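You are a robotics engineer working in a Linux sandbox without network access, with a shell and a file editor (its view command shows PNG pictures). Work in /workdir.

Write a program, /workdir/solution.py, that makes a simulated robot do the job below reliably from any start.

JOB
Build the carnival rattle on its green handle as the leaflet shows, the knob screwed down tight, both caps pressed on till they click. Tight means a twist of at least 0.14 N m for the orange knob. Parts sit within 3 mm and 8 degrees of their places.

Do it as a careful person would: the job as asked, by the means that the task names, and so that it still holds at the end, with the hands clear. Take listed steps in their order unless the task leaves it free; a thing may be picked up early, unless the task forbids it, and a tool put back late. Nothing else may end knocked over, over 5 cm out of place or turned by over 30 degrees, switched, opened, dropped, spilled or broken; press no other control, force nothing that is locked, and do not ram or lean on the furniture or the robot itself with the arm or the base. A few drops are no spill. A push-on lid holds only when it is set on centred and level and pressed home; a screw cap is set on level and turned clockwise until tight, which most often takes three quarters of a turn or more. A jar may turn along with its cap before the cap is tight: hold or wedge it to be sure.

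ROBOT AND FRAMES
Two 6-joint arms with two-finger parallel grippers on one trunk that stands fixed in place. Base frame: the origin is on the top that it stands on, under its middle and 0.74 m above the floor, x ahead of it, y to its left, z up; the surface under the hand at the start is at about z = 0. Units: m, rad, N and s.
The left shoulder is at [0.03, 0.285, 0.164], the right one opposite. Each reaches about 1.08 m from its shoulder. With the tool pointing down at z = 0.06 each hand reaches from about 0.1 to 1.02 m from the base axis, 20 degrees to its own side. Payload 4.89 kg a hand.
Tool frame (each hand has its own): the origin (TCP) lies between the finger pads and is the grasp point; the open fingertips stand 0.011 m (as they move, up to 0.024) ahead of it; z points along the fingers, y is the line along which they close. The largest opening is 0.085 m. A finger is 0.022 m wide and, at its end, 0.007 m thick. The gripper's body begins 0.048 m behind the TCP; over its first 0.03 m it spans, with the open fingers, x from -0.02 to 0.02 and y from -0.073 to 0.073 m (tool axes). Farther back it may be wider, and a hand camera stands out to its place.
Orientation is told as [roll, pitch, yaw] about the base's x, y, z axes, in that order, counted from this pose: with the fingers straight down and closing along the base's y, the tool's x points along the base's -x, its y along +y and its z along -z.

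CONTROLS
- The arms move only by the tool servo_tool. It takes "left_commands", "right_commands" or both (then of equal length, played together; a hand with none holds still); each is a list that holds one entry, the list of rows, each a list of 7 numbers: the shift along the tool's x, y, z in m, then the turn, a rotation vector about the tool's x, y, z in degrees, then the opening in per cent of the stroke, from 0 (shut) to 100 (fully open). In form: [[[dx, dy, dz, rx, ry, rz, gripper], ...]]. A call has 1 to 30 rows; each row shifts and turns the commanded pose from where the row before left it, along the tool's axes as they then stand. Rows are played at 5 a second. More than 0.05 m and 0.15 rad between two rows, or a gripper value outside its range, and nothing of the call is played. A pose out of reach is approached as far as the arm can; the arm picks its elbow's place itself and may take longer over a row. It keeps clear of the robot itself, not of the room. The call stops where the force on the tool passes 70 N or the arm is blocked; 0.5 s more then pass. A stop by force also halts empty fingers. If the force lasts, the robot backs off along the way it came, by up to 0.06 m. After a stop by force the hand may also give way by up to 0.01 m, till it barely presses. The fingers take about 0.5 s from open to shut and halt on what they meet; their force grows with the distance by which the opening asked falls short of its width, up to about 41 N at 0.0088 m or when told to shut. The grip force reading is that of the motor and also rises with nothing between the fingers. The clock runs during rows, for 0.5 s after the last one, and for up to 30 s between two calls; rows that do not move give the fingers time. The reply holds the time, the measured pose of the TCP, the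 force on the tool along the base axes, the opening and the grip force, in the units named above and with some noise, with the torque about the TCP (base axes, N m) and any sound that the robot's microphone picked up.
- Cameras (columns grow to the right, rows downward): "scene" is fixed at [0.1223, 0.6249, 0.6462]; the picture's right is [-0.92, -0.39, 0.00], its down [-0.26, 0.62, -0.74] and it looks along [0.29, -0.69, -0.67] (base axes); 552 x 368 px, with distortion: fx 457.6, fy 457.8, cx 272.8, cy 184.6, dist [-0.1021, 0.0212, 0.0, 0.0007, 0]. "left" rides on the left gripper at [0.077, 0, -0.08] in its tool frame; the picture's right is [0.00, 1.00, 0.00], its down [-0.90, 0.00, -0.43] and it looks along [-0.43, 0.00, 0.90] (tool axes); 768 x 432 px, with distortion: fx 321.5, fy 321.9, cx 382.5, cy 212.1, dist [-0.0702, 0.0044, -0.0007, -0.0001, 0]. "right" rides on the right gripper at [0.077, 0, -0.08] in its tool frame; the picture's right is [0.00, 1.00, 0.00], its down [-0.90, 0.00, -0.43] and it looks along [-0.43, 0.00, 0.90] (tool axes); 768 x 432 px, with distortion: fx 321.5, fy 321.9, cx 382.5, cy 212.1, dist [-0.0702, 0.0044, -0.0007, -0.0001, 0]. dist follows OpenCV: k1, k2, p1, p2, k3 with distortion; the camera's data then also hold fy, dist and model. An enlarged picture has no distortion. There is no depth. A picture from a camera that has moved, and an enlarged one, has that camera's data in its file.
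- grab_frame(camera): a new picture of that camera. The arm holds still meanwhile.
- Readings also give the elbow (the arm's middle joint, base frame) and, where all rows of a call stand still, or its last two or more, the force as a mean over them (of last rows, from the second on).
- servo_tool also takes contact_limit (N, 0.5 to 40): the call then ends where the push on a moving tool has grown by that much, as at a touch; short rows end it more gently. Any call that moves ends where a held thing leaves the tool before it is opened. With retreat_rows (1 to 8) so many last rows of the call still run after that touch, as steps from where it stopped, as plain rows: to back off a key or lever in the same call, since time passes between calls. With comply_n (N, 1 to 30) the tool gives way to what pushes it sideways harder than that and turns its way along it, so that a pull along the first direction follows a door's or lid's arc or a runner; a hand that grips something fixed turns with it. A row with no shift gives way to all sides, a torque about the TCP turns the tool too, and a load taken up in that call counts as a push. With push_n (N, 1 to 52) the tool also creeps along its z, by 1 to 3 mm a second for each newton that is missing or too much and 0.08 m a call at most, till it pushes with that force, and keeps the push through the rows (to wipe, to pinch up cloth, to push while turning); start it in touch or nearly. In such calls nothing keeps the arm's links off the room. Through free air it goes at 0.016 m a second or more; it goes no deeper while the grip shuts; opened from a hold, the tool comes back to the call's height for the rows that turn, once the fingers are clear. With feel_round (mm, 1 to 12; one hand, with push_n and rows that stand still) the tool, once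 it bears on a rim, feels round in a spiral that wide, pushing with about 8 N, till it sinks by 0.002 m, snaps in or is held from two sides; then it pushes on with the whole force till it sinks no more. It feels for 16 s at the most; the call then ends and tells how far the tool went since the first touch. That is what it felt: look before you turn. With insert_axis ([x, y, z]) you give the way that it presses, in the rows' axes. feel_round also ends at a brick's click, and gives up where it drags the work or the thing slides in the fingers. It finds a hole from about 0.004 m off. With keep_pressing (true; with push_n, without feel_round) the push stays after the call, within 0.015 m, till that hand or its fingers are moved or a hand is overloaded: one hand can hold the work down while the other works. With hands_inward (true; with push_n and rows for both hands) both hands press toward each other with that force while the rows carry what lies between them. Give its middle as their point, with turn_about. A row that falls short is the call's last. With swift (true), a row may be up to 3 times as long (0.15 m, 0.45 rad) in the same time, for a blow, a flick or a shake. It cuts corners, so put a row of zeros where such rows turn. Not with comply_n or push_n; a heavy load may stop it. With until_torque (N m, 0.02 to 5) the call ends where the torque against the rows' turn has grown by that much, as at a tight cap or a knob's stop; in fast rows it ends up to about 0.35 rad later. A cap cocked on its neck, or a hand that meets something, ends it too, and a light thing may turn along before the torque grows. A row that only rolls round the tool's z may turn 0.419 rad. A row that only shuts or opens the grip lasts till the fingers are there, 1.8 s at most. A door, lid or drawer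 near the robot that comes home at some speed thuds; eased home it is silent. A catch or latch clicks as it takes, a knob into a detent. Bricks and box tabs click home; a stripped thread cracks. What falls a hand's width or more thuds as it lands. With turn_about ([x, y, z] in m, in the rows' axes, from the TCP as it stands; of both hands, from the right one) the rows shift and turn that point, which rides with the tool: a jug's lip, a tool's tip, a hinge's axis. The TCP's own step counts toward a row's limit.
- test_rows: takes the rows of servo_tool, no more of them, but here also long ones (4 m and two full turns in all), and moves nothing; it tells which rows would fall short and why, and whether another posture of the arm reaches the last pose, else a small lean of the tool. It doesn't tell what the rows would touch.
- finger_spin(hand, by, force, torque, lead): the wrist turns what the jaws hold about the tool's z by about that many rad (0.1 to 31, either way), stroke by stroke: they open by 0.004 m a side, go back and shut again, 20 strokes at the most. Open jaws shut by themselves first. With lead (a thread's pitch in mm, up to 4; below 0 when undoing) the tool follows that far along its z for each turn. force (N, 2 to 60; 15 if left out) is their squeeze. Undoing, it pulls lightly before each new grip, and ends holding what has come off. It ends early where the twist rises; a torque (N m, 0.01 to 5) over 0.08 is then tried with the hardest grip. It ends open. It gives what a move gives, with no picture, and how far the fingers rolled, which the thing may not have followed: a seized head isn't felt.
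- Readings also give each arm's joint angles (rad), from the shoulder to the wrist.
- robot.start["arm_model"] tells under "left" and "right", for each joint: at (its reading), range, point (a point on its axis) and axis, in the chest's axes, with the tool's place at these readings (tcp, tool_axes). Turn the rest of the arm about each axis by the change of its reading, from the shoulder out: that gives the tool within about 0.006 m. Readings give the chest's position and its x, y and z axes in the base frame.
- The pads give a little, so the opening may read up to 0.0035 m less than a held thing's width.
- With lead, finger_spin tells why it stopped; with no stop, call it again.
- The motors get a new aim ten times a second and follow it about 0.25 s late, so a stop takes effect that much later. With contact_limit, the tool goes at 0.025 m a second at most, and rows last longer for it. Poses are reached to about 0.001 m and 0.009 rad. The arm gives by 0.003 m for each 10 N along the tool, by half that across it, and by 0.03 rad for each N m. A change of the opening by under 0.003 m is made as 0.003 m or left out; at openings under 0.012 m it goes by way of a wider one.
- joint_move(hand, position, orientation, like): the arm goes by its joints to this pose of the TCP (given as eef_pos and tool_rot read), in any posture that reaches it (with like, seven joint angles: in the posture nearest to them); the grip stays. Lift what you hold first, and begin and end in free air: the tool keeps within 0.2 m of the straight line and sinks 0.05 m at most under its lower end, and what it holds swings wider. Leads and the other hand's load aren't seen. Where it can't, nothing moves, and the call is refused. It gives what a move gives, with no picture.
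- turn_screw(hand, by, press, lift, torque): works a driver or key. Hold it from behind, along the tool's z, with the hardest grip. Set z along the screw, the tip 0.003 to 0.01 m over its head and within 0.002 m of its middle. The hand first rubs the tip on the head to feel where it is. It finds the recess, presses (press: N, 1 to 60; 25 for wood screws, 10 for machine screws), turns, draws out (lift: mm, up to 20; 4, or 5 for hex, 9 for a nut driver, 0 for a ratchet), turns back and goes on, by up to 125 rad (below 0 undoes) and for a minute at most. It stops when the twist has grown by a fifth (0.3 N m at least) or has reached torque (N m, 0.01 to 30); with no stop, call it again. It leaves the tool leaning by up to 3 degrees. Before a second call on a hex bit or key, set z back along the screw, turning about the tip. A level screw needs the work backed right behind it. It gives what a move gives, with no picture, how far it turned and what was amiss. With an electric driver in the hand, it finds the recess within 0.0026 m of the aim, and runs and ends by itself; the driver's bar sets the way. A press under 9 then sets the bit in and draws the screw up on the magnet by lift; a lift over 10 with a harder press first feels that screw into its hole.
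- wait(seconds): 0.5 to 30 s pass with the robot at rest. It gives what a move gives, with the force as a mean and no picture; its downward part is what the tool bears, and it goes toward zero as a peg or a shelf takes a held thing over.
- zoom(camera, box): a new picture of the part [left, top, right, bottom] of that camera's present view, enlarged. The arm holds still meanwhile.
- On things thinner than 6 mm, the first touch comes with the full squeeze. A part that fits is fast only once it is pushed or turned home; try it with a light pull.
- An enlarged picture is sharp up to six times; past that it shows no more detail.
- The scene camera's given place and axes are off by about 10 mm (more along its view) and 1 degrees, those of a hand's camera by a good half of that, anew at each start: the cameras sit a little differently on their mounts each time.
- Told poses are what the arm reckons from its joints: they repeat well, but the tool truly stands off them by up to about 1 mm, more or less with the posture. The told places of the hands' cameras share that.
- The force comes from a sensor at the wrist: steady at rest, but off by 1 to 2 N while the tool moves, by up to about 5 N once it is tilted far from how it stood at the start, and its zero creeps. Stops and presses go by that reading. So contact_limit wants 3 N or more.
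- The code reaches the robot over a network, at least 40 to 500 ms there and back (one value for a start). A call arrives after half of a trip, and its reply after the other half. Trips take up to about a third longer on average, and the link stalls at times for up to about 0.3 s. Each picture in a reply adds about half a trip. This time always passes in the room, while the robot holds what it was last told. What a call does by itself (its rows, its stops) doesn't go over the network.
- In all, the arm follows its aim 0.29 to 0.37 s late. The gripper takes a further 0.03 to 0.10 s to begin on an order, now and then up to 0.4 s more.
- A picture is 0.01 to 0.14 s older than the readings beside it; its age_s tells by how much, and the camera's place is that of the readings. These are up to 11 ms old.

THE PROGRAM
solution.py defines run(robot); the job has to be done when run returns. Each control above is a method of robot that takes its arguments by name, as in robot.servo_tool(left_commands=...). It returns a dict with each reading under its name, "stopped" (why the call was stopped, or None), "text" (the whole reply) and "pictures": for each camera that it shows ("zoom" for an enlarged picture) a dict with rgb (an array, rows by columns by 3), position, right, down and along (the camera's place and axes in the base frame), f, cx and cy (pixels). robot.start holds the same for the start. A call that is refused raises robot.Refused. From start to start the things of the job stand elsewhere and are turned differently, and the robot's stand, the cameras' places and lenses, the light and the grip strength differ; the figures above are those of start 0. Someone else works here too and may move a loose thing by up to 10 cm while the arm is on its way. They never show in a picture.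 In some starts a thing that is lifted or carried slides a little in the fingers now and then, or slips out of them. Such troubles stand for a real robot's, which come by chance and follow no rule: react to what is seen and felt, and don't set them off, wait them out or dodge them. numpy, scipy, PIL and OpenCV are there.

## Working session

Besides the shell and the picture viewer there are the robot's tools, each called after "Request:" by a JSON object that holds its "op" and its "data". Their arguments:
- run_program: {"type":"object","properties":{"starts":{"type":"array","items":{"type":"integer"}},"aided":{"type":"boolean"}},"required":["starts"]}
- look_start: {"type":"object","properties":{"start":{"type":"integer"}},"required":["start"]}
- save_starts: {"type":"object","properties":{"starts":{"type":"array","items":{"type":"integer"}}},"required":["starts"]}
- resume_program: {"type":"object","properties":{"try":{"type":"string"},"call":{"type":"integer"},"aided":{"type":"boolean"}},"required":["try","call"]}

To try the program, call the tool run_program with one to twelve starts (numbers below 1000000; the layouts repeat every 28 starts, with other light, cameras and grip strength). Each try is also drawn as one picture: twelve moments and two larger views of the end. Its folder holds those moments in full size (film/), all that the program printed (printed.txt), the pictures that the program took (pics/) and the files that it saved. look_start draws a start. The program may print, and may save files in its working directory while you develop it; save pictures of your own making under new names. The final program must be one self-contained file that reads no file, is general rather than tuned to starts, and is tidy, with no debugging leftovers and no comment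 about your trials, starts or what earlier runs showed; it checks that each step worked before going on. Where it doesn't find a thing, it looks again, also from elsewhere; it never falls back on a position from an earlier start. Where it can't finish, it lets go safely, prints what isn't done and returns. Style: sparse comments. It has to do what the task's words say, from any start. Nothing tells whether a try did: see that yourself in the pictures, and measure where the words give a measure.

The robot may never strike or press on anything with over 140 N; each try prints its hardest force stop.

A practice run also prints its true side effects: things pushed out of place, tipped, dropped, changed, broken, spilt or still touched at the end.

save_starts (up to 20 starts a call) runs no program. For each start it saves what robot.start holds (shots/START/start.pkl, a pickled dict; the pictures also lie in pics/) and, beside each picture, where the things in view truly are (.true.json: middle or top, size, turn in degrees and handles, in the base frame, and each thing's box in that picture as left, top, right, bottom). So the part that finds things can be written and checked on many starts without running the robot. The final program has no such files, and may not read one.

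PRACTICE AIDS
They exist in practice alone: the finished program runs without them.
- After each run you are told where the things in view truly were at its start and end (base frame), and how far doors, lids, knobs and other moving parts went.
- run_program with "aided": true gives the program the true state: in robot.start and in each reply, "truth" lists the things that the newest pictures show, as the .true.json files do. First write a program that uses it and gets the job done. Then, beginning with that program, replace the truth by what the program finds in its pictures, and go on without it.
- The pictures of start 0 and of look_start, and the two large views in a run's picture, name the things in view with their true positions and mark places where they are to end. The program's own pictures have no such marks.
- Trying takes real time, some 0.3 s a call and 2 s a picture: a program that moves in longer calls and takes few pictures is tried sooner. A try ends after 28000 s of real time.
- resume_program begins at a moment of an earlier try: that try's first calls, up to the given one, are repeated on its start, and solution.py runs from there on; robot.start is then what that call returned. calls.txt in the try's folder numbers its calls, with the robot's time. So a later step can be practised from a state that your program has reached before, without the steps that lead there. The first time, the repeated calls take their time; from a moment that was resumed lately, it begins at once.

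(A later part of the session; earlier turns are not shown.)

View /tmp/m.png

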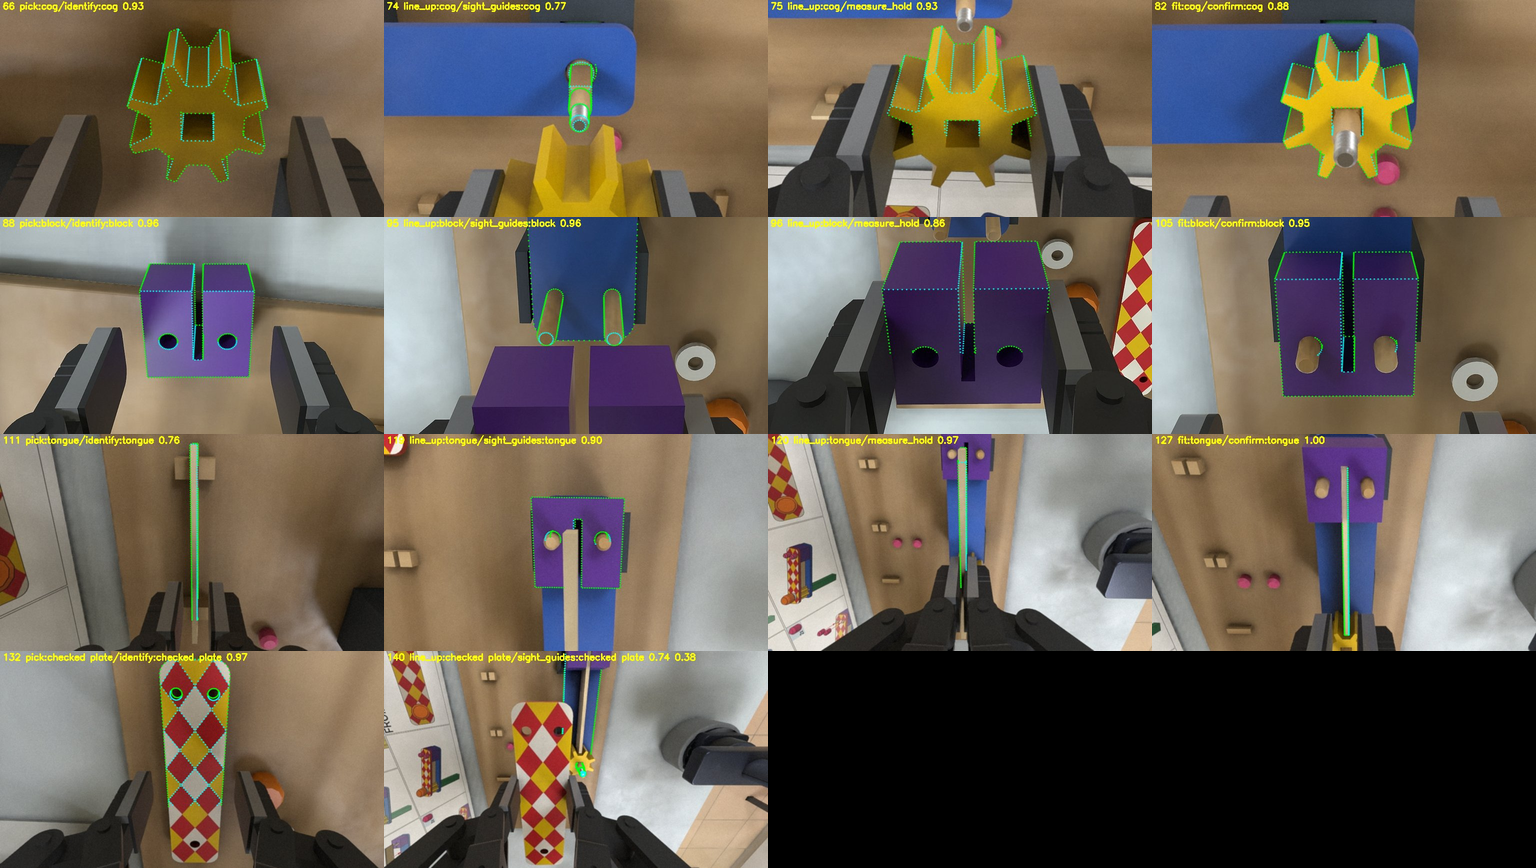

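```bash
cd /workdir && ls && ls runs | tail -20 && wc -l src/*.py dev/*.py && cat src/a_geometry.py src/b_models.py
```

```text
dev
pics
runs
shots
show_truth.py
solution.py
src
start0
003_start0
004_start0
005_start0
006_start0
007_start1
007_start2
008_start0
008_start1
008_start2
008_start24
008_start25
008_start5
008_start6
008_start9
009_start0
010_start0
010_start6
011_start0
011_start6
  195 src/a_geometry.py
  112 src/b_models.py
  185 src/c_vision.py
  121 src/d_arm.py
  220 src/e_bench.py
  346 src/f_job.py
   15 dev/an1.py
   18 dev/an2.py
   17 dev/an3.py
   55 dev/base0.py
   10 dev/build.py
   11 dev/cal1.py
   20 dev/cal2.py
   14 dev/cal3.py
   15 dev/cal4.py
   20 dev/cal5.py
   40 dev/cal6.py
   17 dev/cal7.py
   27 dev/col1.py
  112 dev/debug.py
   38 dev/fitdim.py
   19 dev/lib.py
   33 dev/models_fit.py
   17 dev/mont.py
   56 dev/motion0.py
   37 dev/plan1.py
    5 dev/v.py
 1775 total
"""Builds the carnival rattle: handle, blue plate, cog, block, tongue, checked plate, washer, knob, caps."""
from functools import lru_cache
from itertools import product

import cv2
import numpy as np
from scipy.optimize import least_squares
from scipy.spatial.transform import Rotation

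MM = 0.001
DEG = np.pi / 180
X, Y, UP = np.eye(3)
DOWN = np.diag([-1.0, 1.0, -1.0])


class Trouble(Exception):
    """A step did not go as planned."""


# ---------------------------------------------------------------- poses

def rotv(v):
    return Rotation.from_rotvec(v).as_matrix()


def logr(R):
    return Rotation.from_matrix(R[:3, :3]).as_rotvec()


def pose(p=(0, 0, 0), R=None, yaw=0.0):
    T = np.eye(4)
    T[:3, :3] = rotv(UP * yaw) if R is None else R
    T[:3, 3] = p
    return T


def inv(T):
    return pose(-T[:3, :3].T @ T[:3, 3], T[:3, :3].T)


def apply(T, P):
    return np.asarray(P, float) @ T[:3, :3].T + T[:3, 3]


def nudged(T, d):
    """T shifted by d[:3] and turned about its own origin by d[3:], both in the outer axes."""
    return pose(T[:3, 3] + d[:3], rotv(d[3:6]) @ T[:3, :3])


def shifted(T, v):
    return pose(T[:3, 3] + v, T[:3, :3])


def backed(T, d):
    return shifted(T, -d * T[:3, 2])


def offset(A, B):
    return np.r_[A[:3, 3] - B[:3, 3], logr(A[:3, :3] @ B[:3, :3].T)]


def yaw_of(T):
    return np.arctan2(T[1, 0], T[0, 0])


def wrap(a, period=2 * np.pi):
    return (a + period / 2) % period - period / 2


def unit(v):
    return v / np.maximum(np.linalg.norm(v, axis=-1, keepdims=True), 1e-12)


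def angle(a, b):
    return np.arccos(np.clip(unit(a) @ unit(b), -1, 1))


def swing(a, b):
    """The shortest turn that takes the direction a to b."""
    return unit(np.cross(a, b)) * angle(a, b)


def tool_rotation(heading, lean=(0, 0, 0)):
    return rotv(lean) @ rotv(UP * heading) @ DOWN


# ---------------------------------------------------------------- shapes (sizes in mm)

def circle(d, at=(0, 0), n=32, turn=0.0):
    a = turn + np.arange(n) * 2 * np.pi / n
    return np.c_[np.cos(a), np.sin(a)] * d / 2 + at


def rect(lx, ly, at=(0, 0), r=0.0):
    signs = np.array([[1, 1], [-1, 1], [-1, -1], [1, -1]])
    if not r:
        return signs * [lx / 2, ly / 2] + at
    arcs = [np.linspace(k, k + 1, 7) * np.pi / 2 for k in range(4)]
    return np.vstack([s * [lx / 2 - r, ly / 2 - r] + r * np.c_[np.cos(a), np.sin(a)]
                      for s, a in zip(signs, arcs)]) + at


class Solid:
    """An outline drawn up along z through (height, scale) levels, with straight holes."""

    def __init__(self, outline, levels, tint=None, holes=(), step=1.0, lines=(), edges=True):
        outline = np.asarray(outline, float) * MM
        self.mid = (outline.min(0) + outline.max(0)) / 2
        self.outline = outline - self.mid
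        self.holes = [np.asarray(h, float)[::-1] * MM - self.mid for h in holes]
        levels = np.array([l if np.ndim(l) else (l, 1.0) for l in levels], float)
        self.z, self.scale = levels[:, 0] * MM, levels[:, 1]
        self.lo = np.r_[self.mid + self.outline.min(0), self.z[0]]
        self.hi = np.r_[self.mid + self.outline.max(0), self.z[-1]]
        self.tint, self.step, self.lines, self.has_edges = tint, step * MM, lines, edges
        self.plain_box = len(outline) == 4 and not self.holes and np.all(self.scale == 1)
        self.field = None

    def distance(self, P):
        if self.plain_box:
            q = np.abs(P - (self.lo + self.hi) / 2) - (self.hi - self.lo) / 2
            return np.linalg.norm(np.maximum(q, 0), axis=-1) + np.minimum(q.max(-1), 0)
        if self.field is None:
            self.cell = max(0.1 * MM, np.ptp(self.outline, axis=0).max() / 900)
            self.half = self.outline.max(0) + 8 * MM
            mask = np.zeros((2 * self.half[::-1] / self.cell).astype(int) + 2, np.uint8)
            cv2.fillPoly(mask, [np.round((c + self.half) / self.cell * 16).astype(np.int32)
                                for c in [self.outline] + self.holes], 1, shift=4)
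            self.field = (cv2.distanceTransform(1 - mask, cv2.DIST_L2, 5)
                          - cv2.distanceTransform(mask, cv2.DIST_L2, 5) + mask) * self.cell
        s = np.interp(P[..., 2], self.z, self.scale)
        q = (P[..., :2] - self.mid) / s[..., None]
        inside = np.clip(q, -self.half, self.half)
        i = np.round((inside + self.half) / self.cell).astype(int)
        flat = (self.field[i[..., 1], i[..., 0]] + np.linalg.norm(q - inside, axis=-1)) * s
        tall = np.maximum(self.z[0] - P[..., 2], P[..., 2] - self.z[-1])
        return np.hypot(np.maximum(flat, 0), np.maximum(tall, 0)) + np.minimum(np.maximum(flat, tall), 0)

    def blocks(self, P, eye):
        """Which of the points P this solid hides from the eye."""
        ray = eye - P
        ray = np.where(np.abs(ray) < 1e-9, 1e-9, ray)
        a, b = (self.lo - P) / ray, (self.hi - P) / ray
        t0, t1 = np.maximum(np.minimum(a, b).max(1), 0), np.minimum(np.maximum(a, b).min(1), 1)
        hit = np.flatnonzero(t1 > t0)
        out = np.zeros(len(P), bool)
        t = t0[hit, None] + (t1 - t0)[hit, None] * np.linspace(0.02, 0.98, 40)
        out[hit] = (self.distance(P[hit, None] + t[..., None] * ray[hit, None]) < -0.12 * MM).any(1)
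        return out

    def edges(self):
        """Rows of: point, tangent, the normals of the two faces that meet there, kind (0 outer, 1 hole, 2 paint)."""
        out = []

        def add(a, b, n1, n2, kind):
            n = max(1, int(np.linalg.norm(b - a) / self.step + 0.37))
            for t in (np.arange(n) + 0.5) / n:
                out.append(np.r_[a + t * (b - a), unit(b - a), n1, n2, kind])

        for k, loop in enumerate([self.outline] + self.holes):
            levels = [(self.z[0], 1), (self.z[-1], 1)] if k else zip(self.z, self.scale)
            rings = [np.c_[loop * s + self.mid, np.full(len(loop), z)] for z, s in levels]
            faces = [unit(np.cross(np.roll(a, -1, 0) - a, b - a)) for a, b in zip(rings, rings[1:])]
            around = [np.tile(-UP, (len(loop), 1))] + faces + [np.tile(UP, (len(loop), 1))]
            for j, ring in enumerate(rings):
                for i in range(len(loop)):
                    add(ring[i - 1], ring[i], around[j][i - 1], around[j + 1][i - 1], min(k, 1))
                    if j:
                        add(rings[j - 1][i], ring[i], faces[j - 1][i - 1], faces[j - 1][i], min(k, 1))
        for a, b in self.lines:
            add(np.r_[np.multiply(a, MM), self.z[-1]], np.r_[np.multiply(b, MM), self.z[-1]], UP, UP, 2)
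        return np.array(out)


def box(lx, ly, at, z0, z1, **more):
    return Solid(rect(lx, ly, at), [z0, z1], **more)


class Shape:
    def __init__(self, *solids):
        self.solids = solids
        rows = [(s.edges(), s.tint) for s in solids if s.has_edges]
        self.edges = np.vstack([e for e, _ in rows] + [np.zeros((0, 13))])
        self.tints = np.array([t or '' for e, t in rows for _ in e])
        self.points = self.edges[:, :3]
        self.lo = np.min([s.lo for s in solids], 0)
        self.hi = np.max([s.hi for s in solids], 0)
        self.corners = np.array([[x, y, z] for x in (self.lo[0], self.hi[0])
                                 for y in (self.lo[1], self.hi[1]) for z in (self.lo[2], self.hi[2])])

    def distance(self, P):
        return np.min([s.distance(P) for s in self.solids], 0)

    def blocks(self, P, eye):
        return np.any([s.blocks(P, eye) for s in self.solids], 0)


# ---------------------------------------------------------------- the kit
# Rig frame: the origin lies on the table under the handle, x runs to the post, y to the leaflet.

BOARD_TOP = 11 * MM
BOARD = Shape(box(600, 250, (55, 55), -20, 11, edges=False))
HOLDERS = Shape(*[box(10, 20, (55 + x, 130), 11, 23, edges=False) for x in (-42, 42)],
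                *[box(10, 30, (mid + x, 130), 11, 19, edges=False) for mid in (-137, 243) for x in (-60, 60)],
                box(14, 14, (190, 60), 11, 19, edges=False))
RIG = Shape(box(48, 48, (0, 0), 11, 61, tint='grey', step=2), box(28, 48, (118, 0), 11, 96, tint='grey', step=2),
            *[box(28, 4.3, (118, y), 96, 100, tint='grey', step=2) for y in (-21.85, 21.85)])
HANDLE = Shape(Solid(rect(20, 20, r=4.5), [16, 96], edges=False),
               Solid(circle(12.1, n=16), [96, 100, (102, 0.83)]),
               Solid(rect(8, 8), [102, 124.5, (126, 0.76)]),
               Solid(circle(7.7, n=16), [126, 136, (137.6, 0.79)], step=0.5),
               Solid(circle(6.1, n=16), [137.6, 146.5, (148, 0.66)], step=0.5))

PLATE = rect(160, 38, r=8)
PINS = [(62, 10.5), (62, -10.5)]
DIAMONDS = [((80 / 3 * (i + a - 3), s * 9.5), (80 / 3 * (i - 2.5), s * 19 * b))
            for i in range(6) for s in (1, -1) for a in (0, 1) for b in (0, 1)]
TOOTH = np.array([(12.35, -2.1, 0), (18.95, -1.35, 0), (18.95, 1.35, 0), (12.35, 2.1, 0)])
TEETH = np.vstack([apply(pose(yaw=(k + 0.5) * np.pi / 4), TOOTH)[:, :2] for k in range(8)])
SLOTTED = [(18, 19), (-18, 19), (-18, 1.75), (10, 1.75), (10, -1.75), (-18, -1.75), (-18, -19), (18, -19)]
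FLIP = pose(R=rotv(X * np.pi))


class Part:
    """A loose part. Grips: (heading of the closing line, width, x, height of the fingertips, top of the held face)."""

    def __init__(self, name, colour, shape, grips, seat, entry, turns=1, flips=False, home=None):
        self.name, self.colour, self.shape = name, colour, shape
        self.grips = [(g[0] * DEG, *np.multiply(g[1:], MM)) for g in grips]
        self.seat, self.entry = pose(np.multiply(seat, MM)), entry * MM
        self.turns, self.flips = turns, flips
        self.alike = [pose(yaw=2 * np.pi * k / turns) @ F for k in range(turns) for F in [pose(), FLIP][:1 + flips]]
        self.home = home and pose(np.multiply(home, MM))
        self.radius = np.linalg.norm(shape.points[:, :2], axis=1).max()
        self.T = None
        self.fitted = False


def kit():
    """The parts in the leaflet's order. Seats and homes are in the rig frame; entry is the height to be cleared."""
    def round_grips(step, start, *grip):
        return [(a, *grip) for a in range(start, 360, step)]

    plate_grips = [(a, 38, x, -6.5, 3) for a in (90, 270) for x in (0, -15, 15)]
    cap = Shape(Solid(circle(13.1, n=48), [-6, 3.4, (6, 0.61)], 'pink', step=0.6))
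    return [
        Part('blue plate', 'blue',
             Shape(Solid(PLATE, [-3, 3], 'blue', [circle(12.5, (-58, 0))], step=2),
                   *[Solid(circle(6.05, at, n=24), [3, 37.2, (39.2, 0.73)]) for at in PINS]),
             plate_grips, (58, 0, 99), 148, home=(-137, 130, 22)),
        Part('cog', 'yellow', Shape(Solid(TEETH, [-12, 12], 'yellow', [rect(8.5, 8.5)])),
             round_grips(45, 0, 36, 0, -6, 12), (0, 0, 114), 148, turns=4, flips=True),
        Part('block', 'purple',
             Shape(Solid(SLOTTED, [-12, 12], 'purple', [circle(6.6, (2, y)) for _, y in PINS])),
             round_grips(180, 90, 38, 0, -6, 12) + round_grips(180, 0, 36, 0, -6, 12),
             (118, 0, 114), 138, flips=True),
        Part('tongue', None, Shape(box(113.2, 3, (0, 0), -11, 11)),
             [(a, 3, x, -5, 11) for a in (90, 270) for x in (13, -13)],
             (71.2, 0, 113), 126, turns=2, flips=True, home=(55, 130, 26)),
        Part('checked plate', 'red',
             Shape(Solid(PLATE, [-3, 3], None, [circle(8.3, (-58, 0))] + [circle(6.7, at) for at in PINS],
                         step=2, lines=DIAMONDS)),
             plate_grips, (58, 0, 129), 148, home=(243, 130, 22)),
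        Part('washer', 'grey', Shape(Solid(circle(22, n=48), [-2, 2], 'grey', [circle(8.5)])),
             round_grips(15, 0, 22, 0, -2, 2), (0, 0, 134), 148, turns=24, flips=True, home=(190, 60, 21)),
        Part('knob', 'orange', Shape(Solid(circle(28.1, n=12), [-9, 4, (9, 0.783)], 'orange')),
             round_grips(30, 15, 27, 0, -6, 4), (0, 0, 145), 148, turns=12),
        *[Part(name, 'pink', cap, round_grips(15, 0, 13, 0, -3.5, 3.4), (120, y, 138), 138, turns=24)
          for name, y in (('first cap', 10.5), ('second cap', -10.5))]]


# ---------------------------------------------------------------- the hand

STROKE = 0.0852


def tip(width):
    """How far the fingertips stand ahead of the TCP at an opening."""
    return np.sqrt(0.0572 ** 2 - (width / 2 - 0.0055) ** 2) - 0.0329


def hand_boxes(opening_mm):
    """Fingers, knuckles and palm."""
    w, t = opening_mm / 2, tip(opening_mm * MM) / MM
    fingers = [(22, thick, (0, s * (w + thick / 2)), t - top, t - end)
               for s in (1, -1) for thick, top, end in ((7.6, 7, 0), (15, 43, 7))]
    return fingers + [(40, 2 * w + 70, (0, 0), -48, t - 42), (41, 150, (0, 0), -80, -40)]


@lru_cache(None)
def hand_shape(opening_mm):
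    return Shape(*[box(*b, edges=False) for b in hand_boxes(opening_mm)])


@lru_cache(None)
def hand_points(opening_mm):
    """Points on the hand, its camera and the wrist."""
    def shell(lx, ly, at, z0, z1, step):
        axes = [np.linspace(a, b, 2 + int((b - a) / step)) for a, b in
                ((at[0] - lx / 2, at[0] + lx / 2), (at[1] - ly / 2, at[1] + ly / 2), (z0, z1))]
        grid = np.stack(np.meshgrid(*axes), -1).reshape(-1, 3)
        return grid[np.any((grid == grid.min(0)) | (grid == grid.max(0)), 1)]

    body = [(60, 96, (0, 0), -100, -80), (28, 40, (-44, 0), -124, -82), (70, 54, (67, 0), -122, -78)]
    points = [shell(*b, 3 if k < 4 else 6) for k, b in enumerate(hand_boxes(opening_mm) + body)]
    points += [np.c_[circle(np.interp(z, (135, 190), (80, 110))), np.full(32, -z)] for z in range(90, 320, 9)]
    return np.vstack(points) * MM
```

```bash
cd /workdir && cat src/c_vision.py src/d_arm.py
```

```text
# ---------------------------------------------------------------- pictures

# Hue, its spread and the least saturation.
HUES = {'blue': (221, 20, 0.38), 'purple': (270, 24, 0.33), 'pink': (333, 17, 0.36), 'red': (358, 11, 0.5),
        'orange': (23, 12, 0.58), 'yellow': (50, 12, 0.56), 'green': (135, 30, 0.33)}


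class View:
    """A distortion-free picture with the pose of its camera and what may hide things in it."""

    def __init__(self, pic, T):
        self.rgb = pic['rgb'].astype(np.float32)
        self.f, self.c = float(pic['f']), np.array([pic['cx'], pic['cy']], float)
        self.T = T
        self.size = np.array(self.rgb.shape[1::-1])
        self.smooth = cv2.GaussianBlur(self.rgb, (0, 0), 0.8)
        self.screens = []
        self.tints = {}

    def project(self, P):
        Q = apply(inv(self.T), P)
        return Q[..., :2] / np.maximum(Q[..., 2:], 1e-4) * self.f + self.c

    def onto(self, uv, z):
        ray = np.c_[(np.atleast_2d(uv) - self.c) / self.f, np.ones(len(np.atleast_2d(uv)))] @ self.T[:3, :3].T
        return self.T[:3, 3] + ray * ((z - self.T[2, 3]) / ray[:, 2:])

    def inside(self, uv, margin=3):
        return np.all((uv > margin) & (uv < self.size - 1 - margin), -1)

    def hidden(self, P, more=()):
        out = np.zeros(len(P), bool)
        for shape, T in list(more) + self.screens:
            out |= shape.blocks(apply(inv(T), P), apply(inv(T), self.T[:3, 3]))
        return out

    def tint(self, name):
        """How much each pixel looks like that colour, 0 to 1."""
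        if name not in self.tints:
            hue, strength, _ = cv2.split(cv2.cvtColor(self.smooth + 2, cv2.COLOR_RGB2HSV))
            if name == 'grey':
                like = (0.27 - strength) / 0.1 + 3 * (np.abs(hue - 215) < 45) * (strength < 0.45)
            else:
                mid, spread, least = HUES[name]
                like = np.minimum((spread - np.abs(wrap(hue - mid, 360))) / 6, (strength - least) / 0.12) + 0.5
            self.tints[name] = np.clip(like, 0, 1).astype(np.float32)
        return self.tints[name]


def sample(image, uv):
    uv = uv.astype(np.float32)
    flat = uv.reshape(len(uv), -1, 2)
    got = cv2.remap(image, flat[..., 0], flat[..., 1], cv2.INTER_LINEAR, borderMode=cv2.BORDER_REPLICATE)
    return got.reshape(uv.shape[:-1] + image.shape[2:])


def seen_edges(view, shape, T):
    """The edge points of a shape that a view shows: index, pixel, outward normal, whether on the outline."""
    E, R = shape.edges, T[:3, :3]
    P = apply(T, E[:, :3])
    eye = unit(view.T[:3, 3] - P) @ R
    f1, f2 = np.sum(eye * E[:, 6:9], 1), np.sum(eye * E[:, 9:12], 1)
    rim = (f1 > 0) != (f2 > 0)
    crease = (f1 > 0) & (f2 > 0) & ((np.sum(E[:, 6:9] * E[:, 9:12], 1) < 0.85) | (E[:, 12] == 2))
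    uv = view.project(P)
    along = view.project(P + E[:, 3:6] @ R.T * 1e-4) - uv
    steep = np.abs(np.sum(eye * E[:, 3:6], 1)) > 0.96
    i = np.flatnonzero((rim | crease) & ~steep & view.inside(uv))
    out = unit(E[i, 6:9] + E[i, 9:12]) @ R.T
    free = ~view.hidden(P[i] + out * 0.1 * MM, [(shape, T)])
    i, out = i[free], out[free]
    normal = unit(along[i])[:, ::-1] * [1, -1]
    side = np.sum(normal * (view.project(P[i] + out * 1e-4) - uv[i]), 1)
    return i, uv[i], normal * np.where(side < 0, -1, 1)[:, None], rim[i]


def find_edges(view, uv, normal, tints, rim, reach):
    """Along each normal, the offset in pixels of the likeliest edge, and its weight."""
    s = np.arange(-reach - 4, reach + 5)
    line = uv[:, None] + s[None, :, None] * normal[:, None]
    across = normal[:, None, ::-1] * [1, -1]
    profile = np.mean([sample(view.smooth, line + k * across) for k in (-2, -1, 0, 1, 2)], 0)
    slope = np.linalg.norm(profile[:, 2:] - profile[:, :-2], axis=2)
    level = profile[:, 1:-1].mean(2) + 25
    strength = slope ** 2 / (slope ** 2 + (0.07 * level) ** 2)
    mid = slope[:, 3:-3]
    peak = (mid >= slope[:, 2:-4]) & (mid >= slope[:, 4:-2])
    score = strength[:, 3:-3] * peak
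    for name in set(tints) - {''}:
        k = tints == name
        like = sample(view.tint(name), line[k])
        inner, outer = like[:, :-8], like[:, 8:]
        score[k] *= 0.15 + 0.85 * np.where(rim[k, None], inner, np.maximum(inner, outer))
    best = np.argmax(score * np.exp(-0.5 * (s[4:-4] / (0.6 * reach)) ** 2), 1)
    n = np.arange(len(uv))
    a, b, c = (slope[n, best + k] for k in (2, 3, 4))
    return s[4:-4][best] + np.clip(0.5 * (a - c) / np.minimum(a - 2 * b + c, -1e-6), -0.5, 0.5), score[n, best]


def align(views, shape, place, sigma, reaches=(10, 6, 4, 3), x=None):
    """Finds the parameters x (prior: 0 +- sigma) at which place(x, k), the shape's pose in view k, fits the edges.

    Returns x and the share of the edges that lie where the fit has them."""
    sigma = np.asarray(sigma, float)
    x = np.zeros(len(sigma)) if x is None else x
    share = 0.0
    for reach in reaches:
        marks = []
        for k, view in enumerate(views):
            i, uv, normal, rim = seen_edges(view, shape, place(x, k))
            if len(i):
                shift, weight = find_edges(view, uv, normal, shape.tints[i], rim, reach)
                marks.append((k, shape.points[i], normal, uv + shift[:, None] * normal, weight))
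        if not marks:
            return x, 0.0

        def misfit(y):
            return np.concatenate([np.sum((views[k].project(apply(place(y, k), P)) - goal) * normal, 1)
                                   for k, P, normal, goal, _ in marks])

        weight = np.concatenate([m[4] for m in marks])
        r = misfit(x)
        J = np.array([(misfit(x + 1e-6 * e) - r) / 1e-6 for e in np.eye(len(x))]).T
        step = np.zeros(len(x))
        for scale in np.geomspace(0.6 * reach, 0.2 * reach, 6):
            w = 0.3 * weight / (1 + ((r + J @ step) / scale) ** 2) ** 2
            step = -np.linalg.solve(J.T @ (w[:, None] * J) + np.diag(sigma ** -2), J.T @ (w * r) + x / sigma ** 2)
        x = x + step
        share = np.sum((np.abs(misfit(x)) < 1.5) & (weight > 0.2)) / max(len(r), len(shape.points) / 12, 40)
    return x, share


def edge_votes(view, shrink, tint):
    """For 16 directions, how much each pixel of the shrunk picture looks like such an edge of that colour."""
    key = (shrink, tint)
    if key not in view.tints:
        def small(image):
            return cv2.resize(image, None, fx=1 / shrink, fy=1 / shrink, interpolation=cv2.INTER_AREA)
        image = cv2.GaussianBlur(small(view.rgb), (0, 0), 0.7)
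        gx, gy = (cv2.Sobel(image, cv2.CV_32F, *d, scale=0.25) for d in ((1, 0), (0, 1)))
        xx, xy, yy = (gx * gx).sum(2), (gx * gy).sum(2), (gy * gy).sum(2)
        floor = (0.09 * (image.mean(2) + 25)) ** 2
        maps = []
        for a in np.arange(16) * np.pi / 8:
            c, s = np.cos(a), np.sin(a)
            vote = ((c * c * xx + 2 * c * s * xy + s * s * yy) / (xx + yy + floor)) ** 2
            if tint:
                like = small(view.tint(tint))
                vote *= 0.15 + 0.85 * cv2.warpAffine(like, np.array([[1, 0, 2 * c], [0, 1, 2 * s]]), like.shape[::-1])
            maps.append(vote)
        view.tints[key] = np.array(maps, np.float32)
    return view.tints[key]


def search(view, shape, guesses, radius):
    """Slides each guessed pose level by up to radius over the picture; returns (score, pose), best first."""
    found = []
    for T in guesses:
        i, uv, normal, _ = seen_edges(view, shape, T)
        if len(i) < 12:
            continue
        span = radius * view.f / np.linalg.norm(T[:3, 3] - view.T[:3, 3])
        shrink = int(np.clip(np.ceil(span / 30), 1, 4))
        n = int(np.ceil(span / shrink))
        keep = np.linspace(0, len(i) - 1, min(len(i), 250)).astype(int)
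        total = np.zeros((2 * n + 1, 2 * n + 1), np.float32)
        for j in keep:
            votes = edge_votes(view, shrink, shape.tints[i[j]])
            vote = votes[int(np.round(np.arctan2(normal[j, 1], normal[j, 0]) * 8 / np.pi)) % 16]
            u, v = np.round((uv[j] + 0.5) / shrink - 0.5).astype(int)
            u0, v0 = max(u - n, 0), max(v - n, 0)
            patch = vote[v0:v + n + 1, u0:u + n + 1]
            total[v0 - v + n:, u0 - u + n:][:patch.shape[0], :patch.shape[1]] += patch
        v, u = np.unravel_index(np.argmax(total), total.shape)
        mid = apply(T, shape.points[i].mean(0))
        move = view.onto(view.project(mid) + np.array([u - n, v - n]) * shrink, mid[2])[0] - mid
        found.append((total[v, u] / max(len(keep), 40), shifted(T, move)))
    return sorted(found, key=lambda f: -f[0])


def refine(views, shape, T, sigma, reaches=(8, 5, 3, 3)):
    x, share = align(views, shape, lambda x, k: nudged(T, x), sigma, reaches)
    return nudged(T, x), share


# ---------------------------------------------------------------- an arm

TRAVEL_HEIGHT = 0.215


class Arm:
    def __init__(self, robot, name):
        self.robot, self.name = robot, name
        self.side = 1 if name == 'left' else -1
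        self.grip = 100.0
        self.read(robot.start)
        self.aim = self.T
        self.lens = robot.start['pictures'][name]
        u, _, v = np.linalg.svd(np.stack([self.lens[k] for k in ('right', 'down', 'along')], 1))
        self.mount = inv(self.T) @ pose(self.lens['position'], u @ v)
        self.rest = pose((0.42, 0.68 * self.side, 0.38), DOWN)
        self.part = self.held = None

    def read(self, reply):
        self.T = pose(reply[self.name + '_eef_pos'],
                      Rotation.from_euler('xyz', reply[self.name + '_tool_rot']).as_matrix() @ DOWN)
        self.width = reply[self.name + '_grip_width']
        self.force = np.array(reply[self.name + '_wrist_force'])
        self.torque = np.array(reply[self.name + '_wrist_torque'])
        self.reply = reply
        return reply

    def rows(self, way, step, turn=0.14):
        rows, A = [], self.aim
        for B in way:
            shift, spin, R = B[:3, 3] - A[:3, 3], logr(inv(A) @ B), A[:3, :3]
            n = max(1, int(np.ceil(max(np.linalg.norm(shift) / step, np.linalg.norm(spin) / turn))))
            for _ in range(n):
                rows.append([float(v) for v in (*(shift @ R / n), *(spin / n / DEG), self.grip)])
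                R = R @ rotv(spin / n)
            A = B
        return rows

    def still(self, n=1):
        return [[0, 0, 0, 0, 0, 0, self.grip]] * n

    def play(self, rows, **options):
        """Returns why the rows were stopped, or None."""
        for k in range(0, len(rows), 30):
            reply = self.read(self.robot.servo_tool(**{self.name + '_commands': [rows[k:k + 30]]}, **options))
            if reply['stopped']:
                self.aim = self.T
                return reply['stopped']
        return None

    def attempt(self, *way, step=0.04, **options):
        """Moves along the poses; tells whether the last one was reached."""
        if self.play(self.rows(way, step) + self.still(), **options):
            return False
        miss = offset(self.T, way[-1])
        reached = np.linalg.norm(miss[:3]) < 4 * MM and np.linalg.norm(miss[3:]) < 2 * DEG
        self.aim = nudged(way[-1], miss / 2) if reached else self.T
        return reached

    def move(self, *way, **options):
        if not self.attempt(*way, **options):
            raise Trouble(f'the {self.name} arm did not arrive: {self.reply["stopped"]}')

    def heading(self, T):
        """The tool's turn about its own axis, within the range that the wrist can cover."""
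        R = rotv(swing(T[:3, 2], -UP)) @ T[:3, :3] @ DOWN
        middle = -self.side * np.pi / 4
        return middle + wrap(yaw_of(R) - middle)

    def route(self, A, B):
        """Up, across and down."""
        z = max(A[2, 3], B[2, 3], TRAVEL_HEIGHT)
        a, b = (np.r_[T[:2, 3], z, swing(-UP, T[:3, 2]), self.heading(T)] for T in (A, B))
        across = np.linspace(a, b, 2 + int(abs(b[6] - a[6]) / (np.pi / 2)))
        way = [pose(q[:3], tool_rotation(q[6], q[3:6])) for q in across] + [B]
        return [T for T, before in zip(way, [A] + way) if T is B or np.abs(T - before).max() > 1e-4]

    def travel(self, goal):
        self.move(*self.route(self.aim, goal))

    def reaches(self, way):
        rows = self.rows(way, 4, np.pi)
        try:
            return 'every row is in reach' in self.robot.test_rows(**{self.name + '_commands': [rows]})['text']
        except self.robot.Refused:
            return False

    def settle(self, goal, points, within):
        """Comes at the goal anew till the points (tool frame) stand that near to their places, sideways."""
        for k in range(12):
            if np.linalg.norm((apply(self.T, points) - apply(goal, points))[:, :2], axis=1).max() < within * (1 + k / 12):
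                return
            away = nudged(goal, np.array([2 * MM, 2 * MM, 2 * MM, DEG, DEG, DEG]) * [(-1) ** k, (-1) ** k, 1, 0, 0, 1])
            self.move(away, away, goal)

    def open(self, width):
        self.grip = float(np.clip(100 * width / STROKE, 0, 100))
        self.play(self.still(2))

    def view(self, points=None):
        """A picture of the whole field, or an enlarged one round the points."""
        lens, camera = self.lens, self.T @ self.mount
        K = np.array([[lens['f'], 0, lens['cx']], [0, lens.get('fy', lens['f']), lens['cy']], [0, 0, 1]], float)
        dist = np.array(lens.get('dist', np.zeros(5)), float)
        size = np.array(lens['rgb'].shape[1::-1])
        if points is None:
            rgb = self.robot.grab_frame(camera=self.name)['pictures'][self.name]['rgb']
            wide = np.round(size * 1.15).astype(int)
            flat = np.array([[lens['f'], 0, wide[0] / 2], [0, lens['f'], wide[1] / 2], [0, 0, 1]])
            maps = cv2.initUndistortRectifyMap(K, dist, None, flat, tuple(wide), cv2.CV_32FC1)
            return View({'rgb': cv2.remap(rgb, *maps, cv2.INTER_LINEAR), 'f': lens['f'],
                         'cx': wide[0] / 2, 'cy': wide[1] / 2}, camera)
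        Q = apply(inv(camera), points)
        Q = np.c_[np.clip(Q[:, :2] / np.maximum(Q[:, 2:], 0.01), -1.5, 1.5), np.ones(len(Q))]
        uv = cv2.projectPoints(Q, np.zeros(3), np.zeros(3), K, dist)[0][:, 0]
        half = np.clip(np.ptp(uv, axis=0) / 2, size / 12, size / 2 - 1)
        mid = np.clip((uv.min(0) + uv.max(0)) / 2, half, size - 1 - half)
        window = [int(v) for v in (*(mid - half), *(mid + half))]
        return View(self.robot.zoom(camera=self.name, box=window)['pictures']['zoom'], camera)
```

```bash
cd /workdir && cat src/e_bench.py
```

```text
# ---------------------------------------------------------------- what stands where

# Where the camera goes to look for parts, in the rig frame.
LOOKOUTS = [(0.05, 0.06, 0.40), (0.20, 0.11, 0.38), (-0.12, 0.11, 0.38), (0.06, -0.03, 0.36), (0.06, 0.15, 0.40)]


def corners(centre, half):
    return centre + np.array([[a, b, c] for a in (-1, 1) for b in (-1, 1) for c in (-1, 1)]) * half


def blobs(view, like, z, least, most):
    """Patches of a picture by their area on the level z, largest first: (middle, heading of the long side)."""
    count, labels, stats, _ = cv2.connectedComponentsWithStats((like > 0.5).astype(np.uint8))
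    pixel = ((view.T[2, 3] - z) / view.f) ** 2
    found = []
    for k in 1 + np.argsort(-stats[1:, 4]):
        if least < stats[k, 4] * pixel < most:
            P = view.onto(np.argwhere(labels == k)[:, ::-1], z)
            long = np.linalg.eigh(np.cov(P[:, :2].T))[1][:, 1]
            found.append((P.mean(0), np.arctan2(long[1], long[0])))
    return found


def dark_on_wood(view, rig):
    """Whether a picture has the post's dark top and the board's brown where this pose of the rig puts them."""
    board = [(x, y, BOARD_TOP) for x in np.linspace(-0.2, 0.3, 11) for y in np.linspace(-0.05, 0.1, 4)]
    uv = view.project(apply(rig, board + [(0.118, 0, 0.096)]))
    colours, seen = sample(view.smooth, uv[:, None])[:, 0], view.inside(uv)
    if not seen[-1] or seen.mean() < 0.6:
        return False
    red, _, blue = np.median(colours[seen], 0)
    return red > 1.25 * blue and colours[-1, 0] < 0.75 * red


class Bench:
    """Finds the rig and the parts with the hand cameras and keeps track of them."""

    def __init__(self, robot):
        self.robot = robot
        self.left, self.right = Arm(robot, 'left'), Arm(robot, 'right')
        self.arm = None
        self.parts = kit()
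        self.blue, self.cog, self.block, self.tongue, self.checked, self.washer, self.knob, *self.caps = self.parts
        self.rig = self.handle = None

    def things(self, *but):
        parts = [(p.shape, p.T) for p in self.parts if p.T is not None and p not in but]
        return [(HOLDERS, self.rig), (RIG, self.rig), (HANDLE, self.handle)] + parts

    def hand(self, T=None):
        arm = self.arm
        T = arm.T if T is None else T
        return [(hand_shape(round(arm.width / MM)), T)] + ([(arm.part.shape, T @ arm.held)] if arm.part else [])

    def picture(self, points=None, *but):
        view = self.arm.view(points)
        view.screens = self.hand() + (self.things(*but) if self.rig is not None else [])
        return view

    def sight(self, T, points, screens):
        """The share of the points that the camera would see with the tool at T."""
        camera = T @ self.arm.mount
        Q = apply(inv(camera), points)
        seen = np.all(np.abs(Q[:, :2]) < Q[:, 2:] * [1.1, 0.62], 1)
        for shape, S in screens:
            seen &= ~shape.blocks(apply(inv(S), points), apply(inv(S), camera[:3, 3]))
        return seen.mean()

    def use(self, arm):
        if arm is not self.arm:
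            other = self.left if arm is self.right else self.right
            other.travel(other.rest)
            self.arm = arm

    def nearer(self, point):
        return self.left if point[1] > (-0.04 if self.arm is self.left else 0.04) else self.right

    def look_down_from(self, eye, heading=0.0, pitch=22 * DEG):
        R = tool_rotation(heading, rotv(UP * heading) @ Y * pitch)
        self.arm.open(STROKE)
        return self.arm.attempt(*self.arm.route(self.arm.aim, pose(eye - R @ self.arm.mount[:3, 3], R)))

    def find_rig(self):
        for eye in ((0.28, -0.03, 0.44), (0.25, -0.15, 0.44), (0.25, 0.12, 0.44), (0.42, 0, 0.48)):
            self.look_down_from(np.array(eye))
            view = self.picture()
            found = []
            for at, _ in blobs(view, view.tint('green'), 0.09, 5e-5, 3e-3)[:8]:
                guesses = [pose(at * [1, 1, 0], yaw=a * DEG) for a in range(0, 360, 4)]
                guesses = [T for T in guesses if not view.hidden(apply(T, RIG.corners)).any()]
                found += [refine([view], RIG, T, [0.01, 0.01, 0.01, 0.01, 0.01, 0.05], (4, 3, 3))
                          for _, T in search(view, RIG, guesses, 0.025)[:3]]
            T, share = max((f for f in found if dark_on_wood(view, f[0])), key=lambda f: f[1], default=(None, 0))
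            if share > 0.6:
                self.rig = self.handle = pose(T[:3, 3] * [1, 1, 0], yaw=yaw_of(T))
                return
        raise Trouble('the stand with the handle was not found')

    def calibrate(self):
        """Finds how the camera sits on this hand, and the rig's place, from pictures of the rig."""
        arm, s = self.arm, self.arm.side
        middle = np.array([0.06, 0, 0.06])
        stations = [((0.03, 0, 0.15), 0, (0, 0)), ((0, 0, 0.15), 90 * s, (0, 0)),
                    ((0.04, 0.03 * s, 0.2), 0, (-20 * s, 10)), ((0.04, 0, 0.15), -45 * s, (0, 25)),
                    ((0, 0, 0.15), -90 * s, (0, 0))]
        shots = []
        arm.open(STROKE)
        for lift in (0, 0.03):
            for at, heading, lean in stations:
                R = tool_rotation(heading * DEG, np.r_[lean, 0] * DEG)
                arm.attempt(*arm.route(arm.aim, pose(apply(self.rig, middle) + at + UP * lift, R)))
                view = arm.view(apply(self.rig, corners(middle, (0.095, 0.035, 0.05))))
                view.screens = self.hand() + [(HANDLE, self.rig)]
                guesses = [nudged(self.rig, np.r_[0, 0, dz, 0, 0, a * DEG]) for dz in (-0.01, 0, 0.01) for a in (-1.5, 0, 1.5)]
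                fits = [refine([view], RIG, T, [0.02] * 3 + [0.04] * 3, (10, 8, 5, 4, 3, 3))
                        for _, T in search(view, RIG, guesses, 0.03)[:3]]
                T, share = max(fits, key=lambda f: f[1], default=(None, 0))
                if share > 0.75:
                    shots.append((arm.T, inv(view.T) @ T @ pose(middle)))
            if len(shots) < 5:
                continue

            def mount(x):
                return arm.mount @ pose(x[:3], rotv(x[3:6]))

            def rig(x):
                return pose(self.rig[:3, 3] * [1, 1, 0] + x[6:9], yaw=yaw_of(self.rig) + x[9])

            def misfit(x):
                apart = [offset(T @ mount(x) @ seen, rig(x) @ pose(middle)) * [1, 1, 1, 0.1, 0.1, 0.1] for T, seen in shots]
                return np.r_[np.ravel(apart), 0.4 * (x[8] - 0.3 * MM), 0.02 * x[:3], 0.01 * x[3:6]] / MM

            fit = least_squares(misfit, np.zeros(10), x_scale=MM, loss='soft_l1', f_scale=0.3)
            if np.median(np.abs(fit.fun)) < 0.4:
                arm.mount = mount(fit.x)
                self.rig = self.handle = rig(fit.x)
                return
        raise Trouble(f'the {arm.name} camera could not be calibrated')

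    def rests(self, part, at, headings):
        """Poses in which the part may lie at a place, each with its uncertainty."""
        local = apply(inv(self.rig), at)
        beyond = np.r_[local[:2] - BOARD.hi[:2], BOARD.lo[:2] - local[:2]]
        edge, out = beyond.max(), np.array([X, Y, -X, -Y])[beyond.argmax()]
        half = -part.shape.lo[2]
        ways = []
        if edge < 5 * MM:
            ways.append((BOARD_TOP + half, 0))
        if edge > part.radius / 2:
            ways.append((half, 0))
        if -5 * MM < edge < 1.2 * part.radius:
            ways += [(BOARD_TOP + half / np.cos(a) - edge * np.tan(a), a) for a in np.array([9, 18, 27, 36]) * DEG]
        loose = 4 * MM if part.home is not None else 0.6 * MM
        return [(self.rig @ pose(np.r_[local[:2], z], rotv(np.cross(UP, out) * lean) @ rotv(UP * a)),
                 (3 * MM, 8 * DEG) if lean else (loose, 0.3 * DEG))
                for z, lean in ways if z > half - 2 * MM for a in headings]

    def match(self, view, part, guesses, radius):
        """The pose near the guesses that fits the picture best, or None."""
        ranked = sorted(((score, T, doubt) for G, doubt in guesses for score, T in search(view, part.shape, [G], radius)),
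                        key=lambda r: -r[0])
        best, best_share = None, 0.6
        for _, T, (height, tilt) in ranked[:6]:
            sigma = [4 * MM, 4 * MM, height, tilt, tilt, 1e-4 if part.turns > 12 else 6 * DEG]
            T, share = refine([view], part.shape, T, sigma, (12, 8, 5, 3, 3))
            if share > best_share and view.hidden(apply(T, part.shape.points)).mean() < 0.8:
                best, best_share = T, share
            if share > 0.9:
                break
        return best

    def hints(self, view, part):
        """Places in a wide picture where the part may be, each with the headings (rig frame) worth trying."""
        if part.colour is None:
            return []
        like = view.tint(part.colour)
        area = np.prod((part.shape.hi - part.shape.lo)[:2])
        if part is self.checked:
            like = cv2.morphologyEx(like, cv2.MORPH_CLOSE, np.ones((9, 9)))
        found = []
        for at, heading in blobs(view, like, BOARD_TOP + min(0.014, -1.5 * part.shape.lo[2]), 0.15 * area, 3 * area):
            foot = view.onto(view.project(at), BOARD_TOP + 2 * MM)
            local = apply(inv(self.rig), at)
            near = np.all(local[:2] > BOARD.lo[:2] - 0.13) and np.all(local[:2] < BOARD.hi[:2] + [0.08, 0.05])
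            if near and not view.hidden(foot)[0]:
                if part.radius > 0.04:
                    headings = heading - yaw_of(self.rig) + np.add.outer([0, 180], [0, -2, 2, -4, 4]).ravel() * DEG
                else:
                    headings = np.arange(0, 360 / part.turns, 15 if part.turns > 12 else 7.5) * DEG
                found.append((at, headings))
        return found[:3]

    def identify(self, part, guesses, radius):
        T = guesses[0][0]
        size = part.shape.corners if part.radius > 0.04 else corners(0, part.radius)
        view = self.picture(np.vstack([corners(P, radius * np.array([1, 1, 0])) for P in apply(T, size)]), part)
        part.T = self.match(view, part, guesses, radius)
        return part.T is not None

    def scan(self):
        """Looks from one place after another till every part is found."""
        order = sorted(self.parts, key=lambda p: -p.radius)
        for eye in LOOKOUTS:
            if all(p.T is not None for p in order):
                return
            eye = apply(self.rig, eye)
            self.use(self.arm if abs(eye[1]) < 0.15 else self.nearer(eye))
            self.look_down_from(eye)
            wide = self.picture()
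            for part in (p for p in order if p.T is None):
                wide.screens = self.hand() + self.things()
                if part.home is not None:
                    home = self.rig @ part.home
                    if self.sight(self.arm.T, apply(home, part.shape.points), self.hand()) > 0.7:
                        self.identify(part, [(home, (0.6 * MM, 0.3 * DEG))], 6 * MM)
                for at, headings in self.hints(wide, part):
                    if part.T is None:
                        self.identify(part, self.rests(part, at, headings), 12 * MM + part.radius / 10)
```

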